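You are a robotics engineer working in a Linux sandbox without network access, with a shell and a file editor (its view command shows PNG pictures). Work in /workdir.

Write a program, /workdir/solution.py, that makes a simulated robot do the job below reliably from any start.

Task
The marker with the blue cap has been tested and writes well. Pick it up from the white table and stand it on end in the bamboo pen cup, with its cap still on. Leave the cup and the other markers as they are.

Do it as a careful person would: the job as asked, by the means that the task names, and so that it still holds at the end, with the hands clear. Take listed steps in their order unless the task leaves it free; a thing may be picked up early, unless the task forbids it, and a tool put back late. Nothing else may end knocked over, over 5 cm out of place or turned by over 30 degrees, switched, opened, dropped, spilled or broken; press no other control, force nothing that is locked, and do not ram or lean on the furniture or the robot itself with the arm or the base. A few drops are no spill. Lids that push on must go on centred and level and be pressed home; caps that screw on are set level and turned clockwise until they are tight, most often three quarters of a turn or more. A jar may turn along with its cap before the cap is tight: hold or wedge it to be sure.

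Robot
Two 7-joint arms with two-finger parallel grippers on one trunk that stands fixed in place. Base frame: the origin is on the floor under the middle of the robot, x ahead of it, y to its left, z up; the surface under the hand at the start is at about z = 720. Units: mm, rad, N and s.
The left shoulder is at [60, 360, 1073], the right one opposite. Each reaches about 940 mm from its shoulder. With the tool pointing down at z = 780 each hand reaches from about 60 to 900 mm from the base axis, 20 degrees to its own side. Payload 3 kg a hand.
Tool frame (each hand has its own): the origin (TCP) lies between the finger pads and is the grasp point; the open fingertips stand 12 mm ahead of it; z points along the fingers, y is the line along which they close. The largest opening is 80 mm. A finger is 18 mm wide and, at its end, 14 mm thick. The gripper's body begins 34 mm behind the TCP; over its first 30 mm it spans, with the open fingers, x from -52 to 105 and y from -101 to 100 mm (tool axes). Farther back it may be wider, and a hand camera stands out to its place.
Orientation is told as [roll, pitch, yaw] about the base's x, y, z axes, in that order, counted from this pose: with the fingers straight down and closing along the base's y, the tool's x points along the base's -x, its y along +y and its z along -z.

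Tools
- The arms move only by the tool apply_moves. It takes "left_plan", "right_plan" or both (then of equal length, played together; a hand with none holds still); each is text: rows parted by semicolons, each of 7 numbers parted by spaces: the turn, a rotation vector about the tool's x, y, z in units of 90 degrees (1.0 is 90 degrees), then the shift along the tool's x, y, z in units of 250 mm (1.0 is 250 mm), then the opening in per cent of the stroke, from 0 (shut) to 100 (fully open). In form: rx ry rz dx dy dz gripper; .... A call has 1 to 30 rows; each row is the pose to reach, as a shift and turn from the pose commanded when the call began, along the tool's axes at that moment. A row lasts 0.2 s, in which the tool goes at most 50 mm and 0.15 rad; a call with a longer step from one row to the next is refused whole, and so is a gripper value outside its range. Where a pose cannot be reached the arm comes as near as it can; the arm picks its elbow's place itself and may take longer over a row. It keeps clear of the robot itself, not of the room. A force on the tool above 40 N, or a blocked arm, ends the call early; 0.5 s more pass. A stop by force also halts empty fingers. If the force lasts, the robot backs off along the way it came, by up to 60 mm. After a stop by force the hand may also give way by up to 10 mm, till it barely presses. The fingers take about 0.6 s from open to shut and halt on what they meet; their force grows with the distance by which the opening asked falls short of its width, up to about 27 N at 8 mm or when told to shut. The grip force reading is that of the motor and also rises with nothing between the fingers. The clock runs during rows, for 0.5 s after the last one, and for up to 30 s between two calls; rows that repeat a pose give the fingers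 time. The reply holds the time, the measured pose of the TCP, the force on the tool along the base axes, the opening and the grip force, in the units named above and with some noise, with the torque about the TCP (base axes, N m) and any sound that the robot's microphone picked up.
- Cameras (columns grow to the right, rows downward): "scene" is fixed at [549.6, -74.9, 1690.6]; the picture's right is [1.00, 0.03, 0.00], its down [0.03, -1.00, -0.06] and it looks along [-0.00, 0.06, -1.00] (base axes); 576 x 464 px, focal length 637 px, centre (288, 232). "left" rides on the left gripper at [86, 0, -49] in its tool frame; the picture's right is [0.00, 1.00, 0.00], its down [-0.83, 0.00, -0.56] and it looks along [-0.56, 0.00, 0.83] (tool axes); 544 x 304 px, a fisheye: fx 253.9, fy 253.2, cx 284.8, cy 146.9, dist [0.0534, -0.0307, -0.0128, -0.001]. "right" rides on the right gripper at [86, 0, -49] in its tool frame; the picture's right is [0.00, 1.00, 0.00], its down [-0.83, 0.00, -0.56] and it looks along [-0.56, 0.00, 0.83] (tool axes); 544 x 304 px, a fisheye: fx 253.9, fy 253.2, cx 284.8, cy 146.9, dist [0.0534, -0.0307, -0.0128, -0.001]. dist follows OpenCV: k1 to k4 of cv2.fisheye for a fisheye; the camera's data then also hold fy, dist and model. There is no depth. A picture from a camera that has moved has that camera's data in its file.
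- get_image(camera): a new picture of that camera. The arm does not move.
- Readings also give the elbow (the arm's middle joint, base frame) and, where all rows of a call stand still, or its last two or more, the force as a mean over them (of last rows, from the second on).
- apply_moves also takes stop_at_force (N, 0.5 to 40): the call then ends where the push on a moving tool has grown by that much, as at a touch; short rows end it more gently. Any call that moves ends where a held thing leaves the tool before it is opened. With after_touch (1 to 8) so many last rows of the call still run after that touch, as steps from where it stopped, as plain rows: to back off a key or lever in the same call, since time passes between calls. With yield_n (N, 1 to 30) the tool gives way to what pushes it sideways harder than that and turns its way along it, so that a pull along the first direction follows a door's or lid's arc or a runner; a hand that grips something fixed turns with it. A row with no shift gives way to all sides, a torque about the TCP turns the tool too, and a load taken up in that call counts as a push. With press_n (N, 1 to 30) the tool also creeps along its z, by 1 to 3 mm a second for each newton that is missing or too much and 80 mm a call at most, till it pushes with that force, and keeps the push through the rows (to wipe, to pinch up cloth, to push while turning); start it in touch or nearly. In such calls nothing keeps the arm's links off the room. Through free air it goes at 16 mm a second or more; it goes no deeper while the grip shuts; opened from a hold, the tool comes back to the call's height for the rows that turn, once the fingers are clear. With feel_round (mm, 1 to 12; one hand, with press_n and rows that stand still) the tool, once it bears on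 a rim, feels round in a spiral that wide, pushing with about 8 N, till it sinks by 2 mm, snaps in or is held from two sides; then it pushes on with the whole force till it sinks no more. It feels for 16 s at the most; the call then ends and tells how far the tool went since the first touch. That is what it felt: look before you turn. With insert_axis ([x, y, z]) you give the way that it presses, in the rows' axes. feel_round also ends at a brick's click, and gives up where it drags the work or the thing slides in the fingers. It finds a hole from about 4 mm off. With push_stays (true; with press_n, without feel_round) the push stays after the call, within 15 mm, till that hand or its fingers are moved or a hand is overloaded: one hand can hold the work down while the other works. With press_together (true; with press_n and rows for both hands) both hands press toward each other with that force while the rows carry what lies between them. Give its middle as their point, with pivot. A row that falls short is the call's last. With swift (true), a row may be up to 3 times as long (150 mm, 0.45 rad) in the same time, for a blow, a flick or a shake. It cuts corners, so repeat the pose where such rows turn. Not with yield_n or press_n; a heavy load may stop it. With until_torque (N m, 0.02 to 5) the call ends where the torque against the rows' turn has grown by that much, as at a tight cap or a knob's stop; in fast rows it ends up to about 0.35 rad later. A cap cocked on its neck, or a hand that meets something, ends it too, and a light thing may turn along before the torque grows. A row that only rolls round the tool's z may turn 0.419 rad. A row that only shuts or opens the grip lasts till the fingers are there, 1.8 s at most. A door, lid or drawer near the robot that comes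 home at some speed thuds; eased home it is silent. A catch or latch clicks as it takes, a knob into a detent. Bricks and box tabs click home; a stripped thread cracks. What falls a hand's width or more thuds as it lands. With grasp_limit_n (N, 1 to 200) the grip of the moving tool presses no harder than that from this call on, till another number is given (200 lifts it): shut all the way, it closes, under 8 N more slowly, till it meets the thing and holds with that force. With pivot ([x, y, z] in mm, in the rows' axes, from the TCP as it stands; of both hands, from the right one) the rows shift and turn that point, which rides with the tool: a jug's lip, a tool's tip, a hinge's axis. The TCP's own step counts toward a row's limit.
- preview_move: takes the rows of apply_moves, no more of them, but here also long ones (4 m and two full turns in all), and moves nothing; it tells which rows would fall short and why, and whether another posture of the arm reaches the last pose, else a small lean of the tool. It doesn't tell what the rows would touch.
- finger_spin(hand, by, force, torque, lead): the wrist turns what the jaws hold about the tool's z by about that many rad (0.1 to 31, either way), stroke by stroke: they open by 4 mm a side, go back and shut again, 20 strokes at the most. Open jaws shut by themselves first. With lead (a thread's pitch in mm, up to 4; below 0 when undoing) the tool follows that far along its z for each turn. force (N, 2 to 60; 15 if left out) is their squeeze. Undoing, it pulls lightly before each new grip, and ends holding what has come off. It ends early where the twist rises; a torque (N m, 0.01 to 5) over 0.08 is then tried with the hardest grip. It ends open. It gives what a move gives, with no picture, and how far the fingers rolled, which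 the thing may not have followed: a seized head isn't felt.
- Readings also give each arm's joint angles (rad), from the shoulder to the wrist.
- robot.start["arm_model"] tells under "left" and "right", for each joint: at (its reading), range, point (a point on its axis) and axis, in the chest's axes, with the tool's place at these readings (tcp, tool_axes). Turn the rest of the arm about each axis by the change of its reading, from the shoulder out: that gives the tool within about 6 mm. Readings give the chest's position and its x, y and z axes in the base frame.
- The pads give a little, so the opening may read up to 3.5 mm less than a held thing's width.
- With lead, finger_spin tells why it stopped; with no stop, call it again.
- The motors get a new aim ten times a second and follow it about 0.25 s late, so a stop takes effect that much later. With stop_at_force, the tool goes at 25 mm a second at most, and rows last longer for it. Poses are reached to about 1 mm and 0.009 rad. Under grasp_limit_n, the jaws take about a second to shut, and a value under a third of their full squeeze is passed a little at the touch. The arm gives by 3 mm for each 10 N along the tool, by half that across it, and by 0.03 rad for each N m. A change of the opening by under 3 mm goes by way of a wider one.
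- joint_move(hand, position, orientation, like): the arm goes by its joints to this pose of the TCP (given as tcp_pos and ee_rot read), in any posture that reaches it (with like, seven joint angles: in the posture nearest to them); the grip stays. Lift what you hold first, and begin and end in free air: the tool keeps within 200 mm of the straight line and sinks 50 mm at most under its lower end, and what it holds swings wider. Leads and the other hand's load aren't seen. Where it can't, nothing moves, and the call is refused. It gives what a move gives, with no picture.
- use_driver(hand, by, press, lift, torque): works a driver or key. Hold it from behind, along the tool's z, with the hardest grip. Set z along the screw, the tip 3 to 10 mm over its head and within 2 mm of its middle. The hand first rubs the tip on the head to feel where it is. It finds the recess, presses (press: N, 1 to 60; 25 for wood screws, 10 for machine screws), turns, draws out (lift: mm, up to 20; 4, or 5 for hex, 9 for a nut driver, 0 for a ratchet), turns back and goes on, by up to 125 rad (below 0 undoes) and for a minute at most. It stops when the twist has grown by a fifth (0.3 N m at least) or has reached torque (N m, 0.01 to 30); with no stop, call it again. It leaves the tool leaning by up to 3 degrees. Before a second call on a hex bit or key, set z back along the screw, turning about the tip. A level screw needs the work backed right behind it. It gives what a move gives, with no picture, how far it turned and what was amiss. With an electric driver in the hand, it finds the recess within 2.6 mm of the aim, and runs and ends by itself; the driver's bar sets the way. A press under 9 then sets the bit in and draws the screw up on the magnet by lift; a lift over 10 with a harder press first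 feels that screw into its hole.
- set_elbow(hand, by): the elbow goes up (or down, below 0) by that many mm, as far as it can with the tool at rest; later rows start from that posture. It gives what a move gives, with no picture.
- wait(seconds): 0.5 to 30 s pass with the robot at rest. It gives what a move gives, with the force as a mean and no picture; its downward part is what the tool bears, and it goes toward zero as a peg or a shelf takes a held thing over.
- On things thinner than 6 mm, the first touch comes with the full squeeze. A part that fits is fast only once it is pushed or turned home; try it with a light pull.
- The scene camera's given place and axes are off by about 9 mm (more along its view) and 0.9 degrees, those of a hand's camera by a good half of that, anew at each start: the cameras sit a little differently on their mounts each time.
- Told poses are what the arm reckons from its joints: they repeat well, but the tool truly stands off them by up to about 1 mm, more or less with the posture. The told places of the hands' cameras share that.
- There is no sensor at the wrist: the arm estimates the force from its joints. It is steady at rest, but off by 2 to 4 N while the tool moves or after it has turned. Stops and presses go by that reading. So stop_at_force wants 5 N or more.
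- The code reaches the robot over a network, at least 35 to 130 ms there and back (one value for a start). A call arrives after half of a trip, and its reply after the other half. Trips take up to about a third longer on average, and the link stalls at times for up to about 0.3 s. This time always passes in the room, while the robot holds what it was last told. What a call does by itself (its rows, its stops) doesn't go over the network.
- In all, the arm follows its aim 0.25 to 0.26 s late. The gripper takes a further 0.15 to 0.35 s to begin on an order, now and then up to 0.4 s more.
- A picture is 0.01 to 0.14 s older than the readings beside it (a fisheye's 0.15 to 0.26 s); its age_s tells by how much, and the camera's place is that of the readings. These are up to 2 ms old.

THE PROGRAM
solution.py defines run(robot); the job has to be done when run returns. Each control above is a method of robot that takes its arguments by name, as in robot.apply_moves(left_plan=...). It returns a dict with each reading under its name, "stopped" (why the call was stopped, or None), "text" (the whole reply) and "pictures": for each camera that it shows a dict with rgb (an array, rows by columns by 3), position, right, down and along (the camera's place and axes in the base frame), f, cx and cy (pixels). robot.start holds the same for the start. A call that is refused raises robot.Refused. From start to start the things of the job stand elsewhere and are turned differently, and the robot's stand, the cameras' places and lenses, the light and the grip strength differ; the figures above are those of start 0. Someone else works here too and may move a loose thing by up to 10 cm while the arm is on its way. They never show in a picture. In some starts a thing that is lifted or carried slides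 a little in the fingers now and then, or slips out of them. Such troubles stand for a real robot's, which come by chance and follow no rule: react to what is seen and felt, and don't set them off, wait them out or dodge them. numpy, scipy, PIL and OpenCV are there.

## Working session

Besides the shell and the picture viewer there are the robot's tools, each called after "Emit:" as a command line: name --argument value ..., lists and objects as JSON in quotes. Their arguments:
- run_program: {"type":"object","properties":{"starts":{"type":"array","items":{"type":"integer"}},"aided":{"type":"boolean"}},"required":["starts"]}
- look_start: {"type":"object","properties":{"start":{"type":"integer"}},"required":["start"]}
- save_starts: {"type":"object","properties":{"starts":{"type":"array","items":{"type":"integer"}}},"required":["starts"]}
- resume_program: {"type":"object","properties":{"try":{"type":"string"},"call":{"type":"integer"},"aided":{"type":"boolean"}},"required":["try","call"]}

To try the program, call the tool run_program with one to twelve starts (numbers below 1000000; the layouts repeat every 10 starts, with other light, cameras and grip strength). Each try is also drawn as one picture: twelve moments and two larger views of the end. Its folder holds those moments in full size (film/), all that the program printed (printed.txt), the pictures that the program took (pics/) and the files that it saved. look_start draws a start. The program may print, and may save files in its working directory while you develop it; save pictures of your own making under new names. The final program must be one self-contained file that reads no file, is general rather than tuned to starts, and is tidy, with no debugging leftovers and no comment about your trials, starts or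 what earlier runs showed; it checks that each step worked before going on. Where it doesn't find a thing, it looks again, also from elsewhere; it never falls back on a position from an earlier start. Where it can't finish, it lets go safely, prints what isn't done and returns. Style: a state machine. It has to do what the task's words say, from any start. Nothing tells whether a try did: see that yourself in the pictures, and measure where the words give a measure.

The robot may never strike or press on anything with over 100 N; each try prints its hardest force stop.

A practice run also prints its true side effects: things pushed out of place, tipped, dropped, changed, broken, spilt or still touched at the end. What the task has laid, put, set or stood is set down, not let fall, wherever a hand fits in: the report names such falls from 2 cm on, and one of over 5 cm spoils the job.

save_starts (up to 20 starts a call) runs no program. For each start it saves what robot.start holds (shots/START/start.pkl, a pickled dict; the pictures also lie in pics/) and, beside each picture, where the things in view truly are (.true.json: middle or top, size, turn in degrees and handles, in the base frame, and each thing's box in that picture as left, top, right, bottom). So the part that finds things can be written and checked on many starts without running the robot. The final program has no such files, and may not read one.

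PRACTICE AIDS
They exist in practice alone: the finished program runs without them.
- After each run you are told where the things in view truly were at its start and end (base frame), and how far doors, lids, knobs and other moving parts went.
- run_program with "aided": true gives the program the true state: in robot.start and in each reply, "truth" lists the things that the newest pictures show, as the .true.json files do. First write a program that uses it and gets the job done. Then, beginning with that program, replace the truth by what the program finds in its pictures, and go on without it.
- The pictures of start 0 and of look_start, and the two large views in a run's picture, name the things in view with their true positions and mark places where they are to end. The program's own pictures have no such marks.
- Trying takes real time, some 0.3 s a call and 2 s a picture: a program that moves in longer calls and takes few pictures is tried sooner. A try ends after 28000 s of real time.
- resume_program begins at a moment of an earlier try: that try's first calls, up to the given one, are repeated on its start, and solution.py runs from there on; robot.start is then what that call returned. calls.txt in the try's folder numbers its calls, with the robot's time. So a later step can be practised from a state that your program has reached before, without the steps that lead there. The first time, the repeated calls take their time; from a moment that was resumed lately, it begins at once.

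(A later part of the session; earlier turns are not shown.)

```bash
cd /workdir && sed -n 1,450p solution.py
```

```text
"""Stand the blue-capped marker on end in the bamboo pen cup.

One hand takes the lying marker near an end with a leaning grip, swings it
upright and lowers it into the cup until it feels the bottom. The other hand
watches from the side. Units are mm, rad and N, in the base frame.
"""
from collections import Counter, namedtuple
from itertools import product

import cv2
import numpy as np
from scipy.spatial.transform import Rotation

UP = np.array([0.0, 0.0, 1.0])
FINGERS_DOWN = np.diag([-1.0, 1.0, -1.0])

# Sizes of the things.
TABLE_Z = 720.0
MARKER_LENGTH, MARKER_RADIUS = 138.0, 8.5
CAP_LENGTH, PLUG_LENGTH = 34.0, 4.0
CAP_TO_PLUG = MARKER_LENGTH - (CAP_LENGTH + PLUG_LENGTH) / 2
CUP_RADIUS, CUP_HEIGHT, CUP_BOTTOM = 36.5, 107.0, 9.0
LYING_Z = TABLE_Z + MARKER_RADIUS
RIM_Z = TABLE_Z + CUP_HEIGHT

# The robot, the grip, and the stations on the way.
LEFT_SHOULDER = np.array([60.0, 360.0, 1073.0])
EASY_REACH, FULL_REACH = 850.0, 895.0      # level, from a shoulder to the cup
GRIP_FROM_END = 19.0
OPEN_TO_GRASP, OPEN_TO_RELEASE, SHUT = 46.0, 30.0, 0.0
STROKE = 80.0
HIGH_LOOK, LOW_LOOK = 150.0, 80.0          # over the grasp
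HOVER_Z = RIM_Z + 30                       # of the marker's lower end
CARRY_Z = HOVER_Z + MARKER_LENGTH - GRIP_FROM_END
TOUCH_FORCE = 6.0
LEVELLING_FORCE = 14.0                     # turns a drooping marker between the fingers
ROWS_PER_CALL = 23                         # less than a half turn

Pose = namedtuple("Pose", "at axes")
Marker = namedtuple("Marker", "cap bearing spread")    # cap's middle, way to the tail
Cup = namedtuple("Cup", "foot weight")                 # weight: inverse covariance
Wall = namedtuple("Wall", "normal distance")
Grip = namedtuple("Grip", "by_cap lean")
Hold = namedtuple("Hold", "root slant length")         # the held marker, in tool axes
Stations = namedtuple("Stations", "stage gate hover mouth bottom")


def heading(angle):
    """The level unit vector(s) at this bearing."""
    return np.stack([np.cos(angle), np.sin(angle), np.zeros_like(angle)], -1)


def bearing_of(vector):
    return np.arctan2(vector[..., 1], vector[..., 0])


def wrapped(angle):
    return (angle + np.pi) % (2 * np.pi) - np.pi


def level_distance(a, b):
    return np.linalg.norm((a - b)[..., :2], axis=-1)


# ---------------------------------------------------------------- seeing

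class View:
    """One picture: its camera's geometry and its white-balanced colour maps."""

    def __init__(self, picture):
        self.origin = np.array(picture["position"], float)
        self.axes = np.array([picture[k] for k in ("right", "down", "along")], float)
        self.focal = np.array([picture["f"], picture.get("fy", picture["f"])], float)
        self.centre = np.array([picture["cx"], picture["cy"]], float)
        self.lens = None
        if picture.get("model") == "fisheye":
            self.lens = [*picture["dist"][::-1], 1.0]

        rgb = cv2.GaussianBlur(np.float32(picture["rgb"]), (0, 0), 0.8)
        grey = rgb.mean(2)
        rgb /= np.maximum(np.median(rgb[grey >= np.median(grey)], axis=0), 1)
        red, green, blue = np.log(rgb + 0.06).transpose(2, 0, 1)
        self.light = (red + green + blue) / 3
        self.blue = blue - np.maximum(red, green)
        self.warm, self.yellow = red - green, green - blue
        not_table = (self.light < -0.75) | (np.hypot(self.warm, self.yellow) > 0.25)
        self.clutter = cv2.dilate(np.float32(not_table), np.ones((7, 7)))

    def project(self, points):
        local = (points - self.origin) @ self.axes.T
        if self.lens is None:
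            scale = 1 / np.maximum(local[..., 2], 1e-3)
        else:
            off_axis = np.hypot(local[..., 0], local[..., 1]) + 1e-9
            angle = np.minimum(np.arctan2(off_axis, local[..., 2]), 1.4)
            scale = angle * np.polyval(self.lens, angle ** 2) / off_axis
        return local[..., :2] * scale[..., None] * self.focal + self.centre

    def on_level(self, pixel, z):
        """Where the ray through a pixel meets the height z; None if it doesn't."""
        flat = (pixel - self.centre) / self.focal
        local = np.append(flat, 1.0)
        if self.lens is not None:
            radius = angle = np.linalg.norm(flat) + 1e-9
            for _ in range(6):
                angle = min(radius / np.polyval(self.lens, angle ** 2), 1.4)
            local = np.append(flat / radius * np.sin(angle), np.cos(angle))
        ray = local @ self.axes
        if ray[2] > -0.05 or z >= self.origin[2]:
            return None
        return self.origin + ray * (z - self.origin[2]) / ray[2]

    def shows(self, points):
        pixels = self.project(points)
        inside = ((pixels > 1) & (pixels < np.array(self.blue.shape[::-1]) - 2)).all(-1)
        if self.lens is not None:
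            inside &= np.linalg.norm((pixels - self.centre) / self.focal, axis=-1) < 1.05
        return inside

    def sample(self, image, points):
        """The values of one of the maps at points in space; 0 outside the picture."""
        pixels = np.float32(np.clip(self.project(points), -1e4, 1e4))
        pixels = pixels.reshape(-1, points.shape[-2], 2)
        return cv2.remap(image, pixels, None, cv2.INTER_LINEAR).reshape(points.shape[:-1])

    def range_to(self, point):
        return np.linalg.norm(point - self.origin)

    def pixel_size(self, point):
        return self.range_to(point) / self.focal[0]

    def spread(self, point):
        """How far the camera's mounting may misplace a point, across the view."""
        shift, turn = (5.0, 0.009) if self.lens is None else (3.0, 0.005)
        return np.hypot(shift, turn * self.range_to(point))

    def patches(self, mask, z):
        """(place at height z, area in mm^2, pixel) of each patch over the workspace."""
        _, _, stats, middles = cv2.connectedComponentsWithStats(np.uint8(mask))
        for pixels, middle in zip(stats[1:, cv2.CC_STAT_AREA], middles[1:]):
            place = self.on_level(middle, z) if pixels >= 15 else None
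            if place is not None and 200 < place[0] < 1150 and abs(place[1]) < 750:
                yield place, pixels * self.pixel_size(place) ** 2, middle


def lying_grid(origin, bearings, along, across):
    """Points [bearing, along, across] on level strips that start at origin."""
    bearings = np.reshape(bearings, (-1, 1, 1))
    return (origin + heading(bearings) * np.reshape(along, (-1, 1, 1))
            + heading(bearings + np.pi / 2) * np.reshape(across, (-1, 1)))


def find_marker(view):
    """The lying marker: an oblong blue cap in line with a pale barrel and a blue plug."""
    height = view.origin[2] - LYING_Z
    length = CAP_TO_PLUG * height / (height - MARKER_RADIUS)    # as its top shows
    leeway = length * (0.05 + 25 / height)
    lengths = np.arange(length - leeway, length + leeway, 1.5)
    bearings = np.radians(np.arange(0, 360, 1.5))
    middle = [-4.0, 0.0, 4.0]
    best, best_score = None, 0.045
    for cap, area, _ in view.patches(view.blue > 0.27, LYING_Z):
        steepness = height / view.range_to(cap)
        if not 250 < area < 1100 or steepness < 0.4:
            continue
        beside = MARKER_RADIUS / steepness + 2 * view.pixel_size(cap) + 2

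        def look(image, along, across):
            return view.sample(image, lying_grid(cap, bearings, along, across))

        inside = look(view.blue, [-12, -6, 0, 6, 12], middle).mean((1, 2))
        around = look(view.blue, [-8, 0, 8], [-beside, beside]).mean((1, 2))
        oblong = (inside - 2 * around) / inside.max()
        barrel = np.arange(30.0, 100.0, 5)
        pale = np.median(look(view.light, barrel, middle), axis=(1, 2)) > -1.0
        plain = np.abs(np.median(look(view.blue, barrel, middle), axis=(1, 2))) < 0.08
        plug = look(view.blue, lengths, middle).mean(2) - np.maximum.reduce([
            look(view.blue, lengths, [-beside - 3, beside + 3]).max(2),
            look(view.blue, lengths + 12, middle).mean(2),
            look(view.blue, lengths - 7, middle).mean(2) / 2])
        score = plug * (np.minimum(oblong, 1) * (oblong > 0.75) * pale * plain)[:, None]
        score *= view.shows(lying_grid(cap, bearings, lengths + 3, [0]))[..., 0]
        if score.max() <= best_score:
            continue
        best_score = score.max()
        i, j = np.unravel_index(score.argmax(), score.shape)
        patch = lying_grid(cap, bearings[i], lengths[j] + np.arange(-4.0, 4.1),
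                           np.arange(-beside, beside))[0]
        weights = view.sample(view.blue, patch)
        weights = np.maximum(weights - weights.max() / 2, 0)
        tail = np.tensordot(weights, patch, 2) / weights.sum()
        best = Marker(cap, bearing_of(tail - cap), view.spread(cap) / steepness)
    return best


def cup_outline(view, feet, margin):
    """Points [place, n] round the silhouettes of cups at feet, grown by margin."""
    radius, low, high = CUP_RADIUS + margin, -margin, CUP_HEIGHT + margin
    facing = bearing_of(view.origin - feet)[:, None]
    half = np.arccos(np.minimum(CUP_RADIUS / level_distance(view.origin, feet), 1))[:, None]
    arc, side = np.linspace(-1, 1, 20), np.linspace(low, high, 14)[1:-1]
    top = half + (arc + 1) * (np.pi - half) if view.origin[2] > RIM_Z else -arc * half
    angles = facing + np.hstack([arc * half, half + 0 * side, top, -half + 0 * side])
    heights = np.concatenate([low + 0 * arc, side, high + 0 * arc, side[::-1]])
    return feet[:, None] + radius * heading(angles) + heights[:, None] * UP


def cup_match(view, bamboo, feet, margin):
    """The share of each outline's visible part that has bamboo inside and none outside."""
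    outline = cup_outline(view, feet, 0.0)
    pixels = view.project(outline)
    pieces = np.linalg.norm(np.roll(pixels, 1, 1) - np.roll(pixels, -1, 1), axis=2)
    seen = pieces * view.shows(outline)
    contrast = sum(view.sample(bamboo, cup_outline(view, feet, -m))
                   - view.sample(bamboo, cup_outline(view, feet, m))
                   for m in (margin, 2 * margin)) / 2
    return (contrast * seen).sum(1) / np.maximum(seen.sum(1), 0.35 * pieces.sum(1))


def cup_guesses(view, mask):
    """For each sizeable patch, the places where a cup would have to stand to show there."""
    mask = cv2.morphologyEx(np.uint8(mask), cv2.MORPH_OPEN, np.ones((3, 3), np.uint8))
    for _, area, pixel in view.patches(mask, TABLE_Z + CUP_HEIGHT * 0.7):
        if area >= 500:
            places = [view.on_level(pixel, z) for z in np.linspace(TABLE_Z + 20, RIM_Z, 9)]
            yield np.array([[*place[:2], TABLE_Z] for place in places if place is not None])


def find_cup(view, near=None):
    """The standing cup, by fitting its silhouette to what is bamboo-coloured."""
    hue_fits = (view.warm > 0.3 * view.yellow) & (view.warm < view.yellow)
    bamboo = np.clip(view.yellow / 0.16 - 0.4, 0, 1) * np.clip((0.8 - view.yellow) / 0.2, 0, 1)
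    guesses = [feet for least in (0.17, 0.28)
               for feet in cup_guesses(view, hue_fits & (view.yellow > least))]
    if near is not None:
        guesses.append(near[None])
    steps = np.mgrid[-4:5, -4:5, 0:1].reshape(3, -1).T
    best, best_match = None, 0.6 if near is None else 0.45
    for feet in guesses:
        fine = max(1.5, 1.3 * view.pixel_size(feet[0] + UP * CUP_HEIGHT * 0.7))
        for step, margin in ((10, 7), (6, 5), (2.5, fine), (0.8, fine)):
            feet = feet[cup_match(view, bamboo, feet, margin).argmax()] + step * steps
        foot = feet[cup_match(view, bamboo, feet, fine).argmax()]
        match = np.mean([cup_match(view, bamboo, foot[None], margin) for margin in (fine, 5)])
        if foot[0] < 330 or (near is not None and level_distance(foot, near) > 160):
            continue
        rind = cup_outline(view, foot[None], -5.0)
        rind = rind[view.shows(rind) & (view.sample(bamboo, rind) > 0.5)]
        is_bamboo = len(rind) and view.sample(np.float32(hue_fits), rind).mean() > 0.5
        if is_bamboo and match > best_match:
            best, best_match = foot, match
    if best is None:
        return None
    middle = best + UP * CUP_HEIGHT / 2
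    along = heading(bearing_of(best - view.origin))[:2]
    steepness = max((view.origin[2] - middle[2]) / view.range_to(middle), 0.3)
    weight = np.eye(2) - (1 - steepness ** 2) * np.outer(along, along)
    return Cup(best, weight / view.spread(middle) ** 2)


def merged(cups):
    """One cup from the largest group of sightings that agree."""
    cups = [cup for cup in cups if cup is not None]
    if not cups:
        return None
    groups = [[cup for cup in cups if level_distance(cup.foot, seed.foot) < 40] for seed in cups]
    cups = max(groups, key=lambda group: (len(group), sum(np.trace(cup.weight) for cup in group)))
    weight = sum(cup.weight for cup in cups)
    middle = np.linalg.solve(weight, sum(cup.weight @ cup.foot[:2] for cup in cups))
    return Cup(np.append(middle, TABLE_Z), weight)


def find_wall(view, cup):
    """The table's far edge, where the wall begins: a long dark line beyond the cup."""
    bearings = np.radians(np.arange(-20, 20.1, 1.0))
    beyond = np.arange(CUP_RADIUS - 20, 480, 3.0)
    grid = lying_grid(cup.foot, bearings, beyond, np.arange(-400.0, 401, 16))
    light, seen = view.sample(view.light, grid), view.shows(grid)
    seen = seen[:, :-10] & seen[:, 10:]
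    dip = np.minimum(light[:, :-10], light[:, 10:]) - light[:, 5:-5]
    share = ((dip > 0.03) & seen).sum(2) / np.maximum(seen.sum(2), 25)
    depth = (np.clip(dip, 0, 0.3) * seen).sum(2) * (share > 0.6)
    if not depth.any():
        return None
    i, j = np.unravel_index(depth.argmax(), depth.shape)
    normal = heading(bearings[i])
    return Wall(normal, normal @ cup.foot + beyond[j + 5])


def find_tip(view, backdrop, pose, hold):
    """How the held marker sits, from the blue at its free end, seen from the side."""
    slants = np.radians(np.arange(-45, 100, 0.75))[:, None, None, None]
    lengths = hold.length + np.arange(-20.0, 25.0)
    x_axis, _, z_axis = pose.axes.T
    along = np.sin(slants) * x_axis + np.cos(slants) * z_axis
    across = np.cos(slants) * x_axis - np.sin(slants) * z_axis
    fresh = view.blue - np.maximum(cv2.dilate(backdrop.blue, np.ones((3, 3))) - 0.05, 0)
    fresh = np.maximum(fresh, 0) * np.clip(view.light + 2.0, 0, 1)

    def look(further, aside):
        return view.sample(fresh, pose.at + pose.axes @ hold.root
                           + along * (lengths + further)[:, None, None]
                           + across * np.reshape(aside, (-1, 1))).mean(2)

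    middle = np.arange(-6.0, 7, 2)
    around = [look(0, middle + 20), look(0, middle - 20)]
    around += [look(further, middle) for further in (7, 10, 13, 16, 22)]
    contrast = look(0, middle) - np.maximum.reduce(around)
    expected = 1 + np.exp(-((slants[..., 0, 0] - hold.slant) / 0.25) ** 2)
    i, j = np.unravel_index((contrast * expected).argmax(), contrast.shape)
    if contrast[i, j] < 0.025:
        return None
    return Hold(hold.root, slants[i].item(), lengths[j] + PLUG_LENGTH / 2)


def shows_marker_in(view, cup):
    """Whether a blue end of the marker stands out above the cup's mouth."""
    spots = np.mgrid[-40:41:4, -40:41:4, 10:41:3].reshape(3, -1).T
    spots = spots[np.hypot(spots[:, 0], spots[:, 1]) <= 40]
    return view.sample(view.blue, cup.foot + UP * CUP_HEIGHT + spots).max() > 0.15


def shows_cap_at(view, point):
    """Whether the picture shows the blue of the cap round this point."""
    spots = np.mgrid[-12:13:6, -12:13:6, -12:13:6].reshape(3, -1).T
    return (view.sample(view.blue, point + spots) > 0.15).mean() > 0.12


# ---------------------------------------------------------------- poses and ways

def turn(vector):
    return Rotation.from_rotvec(vector).as_matrix()


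def leaning(bearing, lean, camera_on_top=False):
    """Tool axes with the fingers raised by lean from straight down toward a bearing."""
    axes = Rotation.from_euler("ZY", [bearing, -lean]).as_matrix() @ FINGERS_DOWN
    return axes @ turn(UP * np.pi) if camera_on_top else axes


def shifted(pose, offset):
    return Pose(pose.at + offset, pose.axes)


def at_height(pose, z):
    return shifted(pose, UP * (z - pose.at[2]))


def gap_between(pose, other):
    """(distance, angle) from one pose to another."""
    return (np.linalg.norm(other.at - pose.at),
            Rotation.from_matrix(other.axes @ pose.axes.T).magnitude())


def steps_between(start, goal, step, angle=0.13):
    rotation = Rotation.from_matrix(goal.axes @ start.axes.T).as_rotvec()
    shift = goal.at - start.at
    count = int(np.ceil(max(np.linalg.norm(shift) / step, np.linalg.norm(rotation) / angle, 1)))
    return [Pose(start.at + shift * k / count, turn(rotation * k / count) @ start.axes)
            for k in range(1, count + 1)]


def routes(start, goal):
    """Ways from pose to pose: the wrist may roll round either way, and tilt early or late."""
    def tilt_and_yaw(axes):
        hinge = np.cross(-UP, axes[:, 2])
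        tilt = hinge / (np.linalg.norm(hinge) + 1e-12) * np.arccos(np.clip(-axes[2, 2], -1, 1))
        return tilt, bearing_of((turn(-tilt) @ axes @ FINGERS_DOWN)[:, 0])

    (tilt, yaw), (last_tilt, last_yaw) = tilt_and_yaw(start.axes), tilt_and_yaw(goal.axes)
    short = wrapped(last_yaw - yaw)
    rolls = [short] if abs(short) < 0.8 else [short, short - np.sign(short) * 2 * np.pi]
    shares = np.linspace(0, 1, 9)[1:]
    for delay, roll in product((1, 3, 0.5), rolls):
        yield [Pose(start.at + (goal.at - start.at) * share,
                    turn(tilt + (last_tilt - tilt) * share ** delay)
                    @ turn(UP * (yaw + roll * share)) @ FINGERS_DOWN) for share in shares]


def grasp_pose(marker, grip):
    """Fingers across one end of the lying marker, leaning along it, just over the table."""
    end, bearing = marker.cap - heading(marker.bearing) * CAP_LENGTH / 2, marker.bearing
    if not grip.by_cap:
        end, bearing = end + heading(bearing) * MARKER_LENGTH, bearing + np.pi
    fingertip_drop = 12 * np.cos(grip.lean) + 9 * np.sin(grip.lean)
    pose = Pose(end + heading(bearing) * GRIP_FROM_END, leaning(bearing, grip.lean, True))
    return at_height(pose, TABLE_Z + fingertip_drop + 2)


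def fresh_hold(grasp, grip):
    return Hold(grasp.axes.T @ UP * (LYING_Z - grasp.at[2]), np.pi / 2 - grip.lean,
                MARKER_LENGTH - GRIP_FROM_END)


def tip_in_tool(hold):
    return hold.root + hold.length * np.array([np.sin(hold.slant), 0, np.cos(hold.slant)])


def stations(arm, cup, hold, veer):
    """The poses by which the marker goes into the cup.

    The fingers point along the line from the shoulder, but for veer. Near the
    shoulder the wrist cannot bend back as far, so the marker goes in aslant; at
    full reach it is stood on the near side of the cup's bottom.
    """
    reach = level_distance(cup.foot, arm.shoulder)
    facing = bearing_of(cup.foot - arm.shoulder) + veer
    easy_lean = np.radians(np.interp(reach, [600, 900], [39, 65]))
    tilt = np.clip(hold.slant - easy_lean, 0, np.radians(12))
    doubt = np.linalg.eigvalsh(cup.weight)[0] ** -0.5
    inset = max(np.tan(tilt) * (CUP_HEIGHT - CUP_BOTTOM) / 2,
                min(reach - FULL_REACH, 10 + 2 * doubt))

    lean = hold.slant - tilt
    axes = leaning(facing, lean)
    hover = Pose(cup.foot + UP * (HOVER_Z - TABLE_Z) - axes @ tip_in_tool(hold), axes)
    back, aside = -heading(facing), heading(facing + arm.side * np.pi / 2)
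    return Stations(
        stage=Pose(hover.at + 130 * back + 65 * aside, leaning(facing, lean - 0.2)),
        gate=Pose(hover.at + 75 * back + 25 * aside, leaning(facing, lean - 0.11)),
        hover=hover,
        mouth=shifted(hover, UP * (RIM_Z - 30 - HOVER_Z)),
        bottom=shifted(hover, UP * (TABLE_Z + CUP_BOTTOM - HOVER_Z) + inset * back))


def box_points(xs, ys, zs):
    ticks = [np.linspace(low, high, 2 + int((high - low) / 22)) for low, high in (xs, ys, zs)]
    return np.stack(np.meshgrid(*ticks), -1).reshape(-1, 3)


HAND_SHAPE = np.vstack([
    box_points((-9, 9), (-37, 37), (-34, 12)),          # fingers
    box_points((-30, 30), (-101, 101), (-100, -34)),    # body
    box_points((-52, 105), (-20, 20), (-90, -34)),      # camera and its counterpart
    box_points((-55, 55), (-55, 55), (-250, -100))])    # wrist


def is_clear(poses, cup, wall, hold):
    """Whether the hand keeps off the cup and the wall, and what it holds off the wall."""
    points = np.vstack([pose.at + HAND_SHAPE @ pose.axes.T for pose in poses])
    at_cup = (level_distance(points, cup.foot) < CUP_RADIUS + 10) & (points[:, 2] < RIM_Z + 3)
    if hold is not None:
        points = np.vstack([points, [pose.at + pose.axes @ tip_in_tool(hold) for pose in poses]])
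    return not at_cup.any() and (points @ wall.normal).max() < wall.distance - 12


def is_crowded(views, marker, grip):
    """Whether the pictures agree that something stands where the hand would come low."""
    grasp = grasp_pose(marker, grip)
    points = grasp.at + HAND_SHAPE * [1.1, 1.1, 1] @ grasp.axes.T
```

```bash
cd /workdir && sed -n 451,900p solution.py
```

```text
    points = points[points[:, 2] < TABLE_Z + 70]
    points = points[np.abs((points - marker.cap) @ heading(marker.bearing + np.pi / 2)) > 35]
    points[:, 2] = TABLE_Z + 45
    taken = [view.sample(view.clutter, points) > 0.5 for view in views]
    return bool(np.all(taken, axis=0).any())


class Arm:
    """One arm; side is 1 for the left and -1 for the right."""

    def __init__(self, robot, readings, name, side):
        self.robot, self.readings, self.name, self.side = robot, readings, name, side
        self.shoulder = LEFT_SHOULDER * [1, side, 1]
        self.home_joints = list(self.read("joint angles"))
        self.asked_opening = STROKE

    def read(self, quantity):
        return self.readings[f"{self.name}_{quantity}"]

    @property
    def pose(self):
        axes = Rotation.from_euler("xyz", self.read("ee_rot")).as_matrix() @ FINGERS_DOWN
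        return Pose(np.array(self.read("tcp_pos"), float), axes)

    def plan_for(self, poses):
        """The poses as rows; a turn goes on past a half turn instead of flipping over."""
        start, rotation, rows = self.pose, np.zeros(3), []
        for pose in poses:
            short = Rotation.from_matrix(start.axes.T @ pose.axes).as_rotvec()
            long = short * (1 - 2 * np.pi / (np.linalg.norm(short) + 1e-12))
            rotation = (short, long)[np.linalg.norm([short, long] - rotation, axis=1).argmin()]
            shift = start.axes.T @ (pose.at - start.at) / 250
            numbers = [*rotation / (np.pi / 2), *shift, 100 * self.asked_opening / STROKE]
            rows.append(" ".join(f"{number:.5f}" for number in numbers))
        return {f"{self.name}_plan": ";".join(rows)}

    def reaches(self, poses):
        try:
            reply = self.robot.preview_move(**self.plan_for(poses))
        except self.robot.Refused:
            return False
        return "every row is in reach" in reply["text"]

    def go(self, poses, step=40.0, **options):
        """Move through the poses; False if the arm was stopped or fell short."""
        rows = [self.pose]
        for pose in poses:
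            rows += steps_between(rows[-1], pose, step)
        for first in range(1, len(rows), ROWS_PER_CALL):
            plan = self.plan_for(rows[first:first + ROWS_PER_CALL])
            self.readings.update(self.robot.apply_moves(**plan, **options))
            if self.readings["stopped"]:
                return False
        distance, angle = gap_between(self.pose, rows[-1])
        return distance < 8 and angle < 0.1

    def swing_to(self, pose, like):
        """Go to a pose by the joints, in the posture nearest to like."""
        angles = Rotation.from_matrix(pose.axes @ FINGERS_DOWN).as_euler("xyz")
        try:
            self.readings.update(self.robot.joint_move(
                hand=self.name, position=pose.at.tolist(), orientation=angles.tolist(), like=like))
        except self.robot.Refused:
            return False
        return gap_between(self.pose, pose)[0] < 10

    def feel_toward(self, goal, step, force=TOUCH_FORCE):
        """Creep to the goal; True if a touch ends it. A touch must repeat to count."""
        last_stop = None
        for _ in range(5):
            self.go([goal], step, stop_at_force=force)
            if not self.readings["stopped"]:
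                return False
            if last_stop is not None and gap_between(self.pose, last_stop)[0] < 3:
                break
            last_stop = self.pose
        return True

    def set_fingers(self, opening):
        self.asked_opening = opening
        self.go([self.pose] * 2)

    def is_holding(self):
        return self.asked_opening == SHUT and self.read("opening") > 5


# ---------------------------------------------------------------- the job

class Job:
    """The state machine. Each state is a method that returns the next state, or None."""

    GRIPS = [Grip(by_cap, np.radians(lean)) for by_cap in (True, False) for lean in (33, 40)]
    VEERS = np.radians([0, 12, -12, 25, -25])
    PARKING = (440.0, 330.0)
    LOOKOUTS = [(420.0, 60.0), (680.0, 120.0), (640.0, 480.0), (300.0, 200.0)]
    MOST_VISITS, MOST_SETBACKS = 8, 12

    def __init__(self, robot):
        self.robot = robot
        self.readings = dict(robot.start)
        self.arms = [Arm(robot, self.readings, "left", 1), Arm(robot, self.readings, "right", -1)]
        self.worker = self.watcher = None
        self.overviews = []
        self.marker = self.cup = self.wall = None
        self.grip = self.hold = self.veer = None
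        self.picked_at = self.lifted_posture = None
        self.backdrop = self.watched_foot = None
        self.visits = Counter()             # of each state, since the last setback
        self.failures = Counter()           # of each (grip, arm)
        self.troubles = []

    def run(self):
        state = self.park
        while state is not None:
            self.visits[state] += 1
            if self.visits[state] > self.MOST_VISITS:
                state = self.setback(f"no progress in step '{state.__name__}'")
            try:
                state = state()
            except self.robot.Refused as refusal:
                giving_up = state == self.give_up
                state = self.report if giving_up else self.setback(f"refused: {refusal}")

    # -- helpers

    def look(self, camera):
        return View(self.robot.get_image(camera=camera)["pictures"][camera])

    def setback(self, trouble, weight=1):
        """Note what went wrong, and start again with an empty hand.

        The weight is how much it counts against the present grip and arm.
        """
        print("Setback:", trouble)
        self.troubles.append(trouble)
        self.failures[self.grip, self.worker] += weight
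        self.visits.clear()
        if len(self.troubles) > self.MOST_SETBACKS:
            return self.give_up
        return self.lay_down if self.still_held() else self.park

    def still_held(self):
        self.readings.update(self.robot.wait(seconds=0.5))
        return self.worker is not None and self.worker.is_holding()

    def carry_along(self, poses, step=40.0):
        """Move the held marker; None if all went well, or else the state to go on with."""
        arrived = self.worker.go(poses, step)
        if not self.worker.is_holding() or not (arrived or self.still_held()):
            return self.setback("the marker slipped out of the fingers", 0)
        return None if arrived else self.setback("the hand with the marker did not arrive")

    def take_note(self, views):
        """Update the cup, the wall and the lying marker from these pictures."""
        self.cup = merged([self.cup, *(find_cup(view) for view in views)])
        if self.cup is not None and self.wall is None:
            walls = filter(None, (find_wall(view, self.cup) for view in views))
            self.wall = min(walls, key=lambda wall: wall.distance - wall.normal @ self.cup.foot,
                            default=None)
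        markers = [marker for marker in map(find_marker, views) if marker is not None]
        self.marker = min(markers, key=lambda marker: marker.spread, default=self.marker)

    def is_clear(self, poses, hold=None):
        """Where no wall was seen, nothing beyond the cup is taken to be free."""
        wall = self.wall or Wall(heading(0.0), 0.0)
        free = wall.normal @ self.cup.foot + CUP_RADIUS + 18
        return is_clear(poses, self.cup, Wall(wall.normal, max(wall.distance, free)), hold)

    def way(self, arm, before, goal, after, hold=None):
        """A route from the last of before (or from here) to goal that also allows after."""
        if self.is_clear([goal, *after]):
            for route in routes(before[-1] if before else arm.pose, goal):
                if self.is_clear(route, hold) and arm.reaches([*before, *route, *after]):
                    return route
        return None

    def way_to_cup(self, arm, before, hold):
        """(veer, route) for taking the held marker all the way into the cup; or None."""
        for veer in arm.side * self.VEERS:
            stage, *onward = stations(arm, self.cup, hold, veer)
            route = self.way(arm, before, stage, onward, hold)
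            if route:
                return veer, route
        return None

    def stations(self):
        return stations(self.worker, self.cup, self.hold, self.veer)

    def choose_veer(self):
        """Keep the hand's direction, or else take the nearest one that reaches into the cup."""
        for veer in sorted(self.VEERS, key=lambda veer: abs(veer - self.veer)):
            _, _, hover, mouth, bottom = stations(self.worker, self.cup, self.hold, veer)
            if (self.is_clear([hover, mouth, shifted(bottom, UP * 20)])
                    and self.worker.reaches([hover, mouth, bottom])):
                self.veer = veer
                return True
        return False

    def send_home(self, arm, place=PARKING):
        """Raise the hand, then take it fingers down to a place high over the table."""
        goal = Pose(np.array([place[0], arm.side * place[1], TABLE_Z + 360]), FINGERS_DOWN)
        pose = arm.pose
        if pose.at[2] < CARRY_Z + 40:
            up = shifted(pose, UP * 45 - 20 * pose.axes[:, 2])
            back = shifted(up, -50 * pose.axes[:, 2])
            ways = [[up, at_height(over, max(z, over.at[2]))]
                    for z in (CARRY_Z + 50, CARRY_Z - 50) for over in (back, up)]
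            arm.go(next(filter(arm.reaches, ways), [up]))
        arm.asked_opening = STROKE
        twists = np.subtract(arm.read("joint angles"), arm.home_joints)[[2, 4, 6]]
        if not (np.abs(twists).max() > 0.6 and arm.swing_to(goal, arm.home_joints)):
            arm.go(next(filter(arm.reaches, routes(arm.pose, goal)), [arm.pose]))

    def post_watcher(self):
        """Bring the free hand's camera level with the cup, to see it from the side."""
        arm = self.watcher
        for bearing, distance, lean in ((65, 215, 40), (55, 240, 35), (45, 270, 30), (65, 330, 30)):
            bearing = -arm.side * np.radians(bearing)
            place = self.cup.foot - heading(bearing) * distance + [-25, 0, 215]
            route = self.way(arm, [], Pose(place, leaning(bearing, np.radians(lean))), [])
            if route and arm.go(route):
                return True
        return False

    def cup_has_stayed(self, view):
        cup = find_cup(view, self.watched_foot)
        return cup is not None and level_distance(cup.foot, self.watched_foot) < 8

    # -- states

    def park(self):
        """Open the hands and take them up and to the sides, where they hide nothing."""
        if self.worker is not None and self.worker.asked_opening == SHUT:
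            self.worker.set_fingers(OPEN_TO_RELEASE)
        for arm in sorted(self.arms, key=lambda arm: arm is self.worker):
            self.send_home(arm)
        return self.survey

    def survey(self):
        """Find the marker and the cup, if need be from other places as well."""
        self.marker = self.cup = None
        self.overviews = [self.look(camera) for camera in ("scene", "left", "right")]
        self.take_note(self.overviews)
        lookouts = list(product(self.LOOKOUTS, self.arms))
        while self.marker is None or self.cup is None:
            if self.cup and sum(shows_marker_in(view, self.cup) for view in self.overviews) >= 2:
                return self.finish
            if not lookouts:
                missing = "cup" if self.cup is None else "marker"
                self.troubles.append(f"the {missing} was not found")
                return self.give_up
            place, arm = lookouts.pop(0)
            self.send_home(arm, place)
            self.take_note([self.look(arm.name)])
            self.send_home(arm)
        return self.plan

    def plan(self):
        """Choose the hand and the grip with which the whole job is in reach, and set off."""
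        def drawbacks(option):
            grip, arm = option
            return (self.failures[option] // 2,
                    is_crowded(self.overviews, self.marker, grip),
                    self.GRIPS.index(grip),
                    abs(level_distance(arm.shoulder, self.cup.foot) - EASY_REACH))

        for grip, arm in sorted(product(self.GRIPS, self.arms), key=drawbacks):
            grasp = grasp_pose(self.marker, grip)
            pick = [grasp, at_height(grasp, CARRY_Z)]
            route = self.way(arm, [], shifted(grasp, UP * HIGH_LOOK), pick)
            if route and self.way_to_cup(arm, route + pick, fresh_hold(grasp, grip)):
                self.grip, self.worker = grip, arm
                self.watcher = next(other for other in self.arms if other is not arm)
                arm.asked_opening = OPEN_TO_GRASP
                if not arm.go(route):
                    return self.setback("the way to the marker is blocked", 2)
                return self.approach
        self.troubles.append("no way was found from the marker to the cup")
        return self.give_up

    def approach(self):
        """Close in on the marker, looking before each step."""
        arm = self.worker
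        self.marker = find_marker(self.look(arm.name))
        if self.marker is None:
            return self.setback("the marker is not where it was seen")
        grasp = grasp_pose(self.marker, self.grip)
        over, low = at_height(grasp, arm.pose.at[2]), shifted(grasp, UP * LOW_LOOK)
        offset, twist = gap_between(arm.pose, over)
        if offset < 6 and twist < 0.08 and over.at[2] < low.at[2] + 10:
            return self.grasp
        if offset > 45 or twist > 0.3:
            return self.setback("the marker has been moved", 0)
        if not (self.is_clear([over, low, grasp]) and arm.reaches([over, low, grasp])):
            return self.setback("the marker cannot be reached with this grip", 2)
        if not arm.go([over]) or arm.feel_toward(low, 5.0):
            return self.setback("something is in the hand's way", 2)
        return self.approach

    def grasp(self):
        """Come down gently, shut the fingers, and make sure that they have the marker."""
        arm = self.worker
        grasp = grasp_pose(self.marker, self.grip)
        if not arm.feel_toward(shifted(grasp, UP * 20), 5.0):
            arm.feel_toward(grasp, 1.5)
        if arm.pose.at[2] > grasp.at[2] + 4:
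            return self.setback("the hand came down on something", 2)
        self.hold, self.picked_at = fresh_hold(grasp, self.grip), arm.pose
        arm.set_fingers(SHUT)
        gripped = abs(arm.read("opening") - 2 * MARKER_RADIUS) < 5
        if gripped and self.grip.by_cap:
            between_fingers = arm.pose.at + arm.pose.axes @ self.hold.root
            gripped = shows_cap_at(self.look(arm.name), between_fingers)
        if not gripped:
            arm.set_fingers(OPEN_TO_GRASP)
            return self.setback("the fingers missed the marker")
        return self.lift

    def lift(self):
        """Take the marker straight up."""
        mishap = self.carry_along([at_height(self.worker.pose, CARRY_Z)], 25.0)
        self.lifted_posture = list(self.worker.read("joint angles"))
        return mishap or self.carry

    def carry(self):
        """Swing the marker upright and bring it before the cup, above the rim."""
        views = [self.look(camera) for camera in ("scene", self.watcher.name)]
        self.cup = merged(find_cup(view, self.cup.foot) for view in views) or self.cup
        way = self.way_to_cup(self.worker, [], self.hold)
        if way is None:
            return self.setback("the cup is out of this hand's reach", 2)
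        self.veer, route = way
        return self.carry_along(route) or self.stage

    def stage(self):
        """Measure the cup with both hands' cameras, then go on to the gate."""
        arm, expected = self.worker, self.cup.foot
        self.cup = find_cup(self.look(arm.name), expected) or self.cup
        if level_distance(self.cup.foot, expected) > 45:
            return self.follow_cup
        if not self.post_watcher():
            return self.setback("the other hand cannot get a view of the cup", 2)
        own = find_cup(self.look(arm.name), expected)
        self.backdrop = self.look(self.watcher.name)
        watched = find_cup(self.backdrop, expected)
        if watched is None:
            return self.setback("the cup is not where it was seen")
        self.cup, self.watched_foot = merged([own, watched]), watched.foot
        if level_distance(self.cup.foot, expected) > 45:
            return self.follow_cup
        return self.carry_along([self.stations().gate]) or self.align

    def follow_cup(self):
        """The cup has been moved: make room, and carry the marker to its new place."""
        print("The cup has been moved.")
        self.send_home(self.watcher)
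        return self.carry

    def align(self):
        """Bring the marker's lower end over the middle of the cup, as the watcher sees them."""
        arm = self.worker
        view = self.look(self.watcher.name)
        if not self.still_held():
            return self.setback("the marker slipped out of the fingers", 0)
        if not self.cup_has_stayed(view):
            return self.follow_cup
        seen = find_tip(view, self.backdrop, arm.pose, self.hold) or self.hold
        if abs(seen.slant - self.hold.slant) > 0.1:     # it has turned between the fingers
            self.hold = seen
        else:
            slide = tip_in_tool(seen) - tip_in_tool(self.hold)
            self.hold = self.hold._replace(root=self.hold.root + slide)
        if not self.choose_veer():
            return self.setback("the marker cannot be stood in the cup as it is held")
        hover = self.stations().hover
        distance, angle = gap_between(arm.pose, hover)
        if distance < 5 and angle < 0.05:
            return self.insert
        return self.carry_along([hover], 20.0) or self.align

    def insert(self):
        """Lower the marker until it feels the cup's bottom, with a look on the way."""
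        arm = self.worker
        _, _, hover, mouth, bottom = self.stations()
        snagged = arm.feel_toward(mouth, 5.0)
        if not snagged and self.cup_has_stayed(self.look(self.watcher.name)) and self.still_held():
            if not arm.feel_toward(shifted(bottom, UP * 20), 5.0):
                arm.feel_toward(at_height(bottom, RIM_Z + 4), 2.0)
            if arm.pose.at[2] < bottom.at[2] + 35:
                return self.release
        if not self.still_held():
            return self.setback("the marker slipped out of the fingers", 0)
        print("The marker did not go in freely.")
        return self.carry_along([at_height(arm.pose, hover.at[2])], 15.0) or self.align

    def release(self):
        """Open the fingers, and leave by the way that the hand came."""
        arm = self.worker
        stage, gate, _, mouth, _ = self.stations()
        arm.set_fingers(OPEN_TO_RELEASE)
        arm.go([at_height(arm.pose, mouth.at[2])], 8.0)
        arm.go([gate, stage], 25.0)
        return self.verify

    def verify(self):
        """Both hands' cameras must show the cup upright with the marker standing out of it."""
        for arm in self.arms:
            view = self.look(arm.name)
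            cup = find_cup(view, self.cup.foot)
            if cup is None or not shows_marker_in(view, cup):
                return self.setback("the marker is not seen standing in the cup")
        return self.finish

    def lay_down(self):
        """Put the marker back where it was taken from, to take it afresh."""
        arm = self.worker
        self.send_home(self.watcher)
        above = at_height(self.picked_at, CARRY_Z)
        route = self.way(arm, [], above, [self.picked_at], self.hold)
        if not (route and arm.go(route)) and self.still_held():
            arm.swing_to(above, self.lifted_posture)
        if self.still_held():
            arm.feel_toward(at_height(arm.pose, self.picked_at.at[2]), 4.0, LEVELLING_FORCE)
        arm.set_fingers(OPEN_TO_GRASP)
        return self.park

    def finish(self):
        print("The blue marker stands in the pen cup.")

    def give_up(self):
        """Let go safely and clear the table."""
        if self.still_held():
            self.lay_down()
        self.park()
        return self.report

    def report(self):
        print("Not done: the blue marker does not stand in the pen cup;", self.troubles[-1])


def run(robot):
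    Job(robot).run()
```

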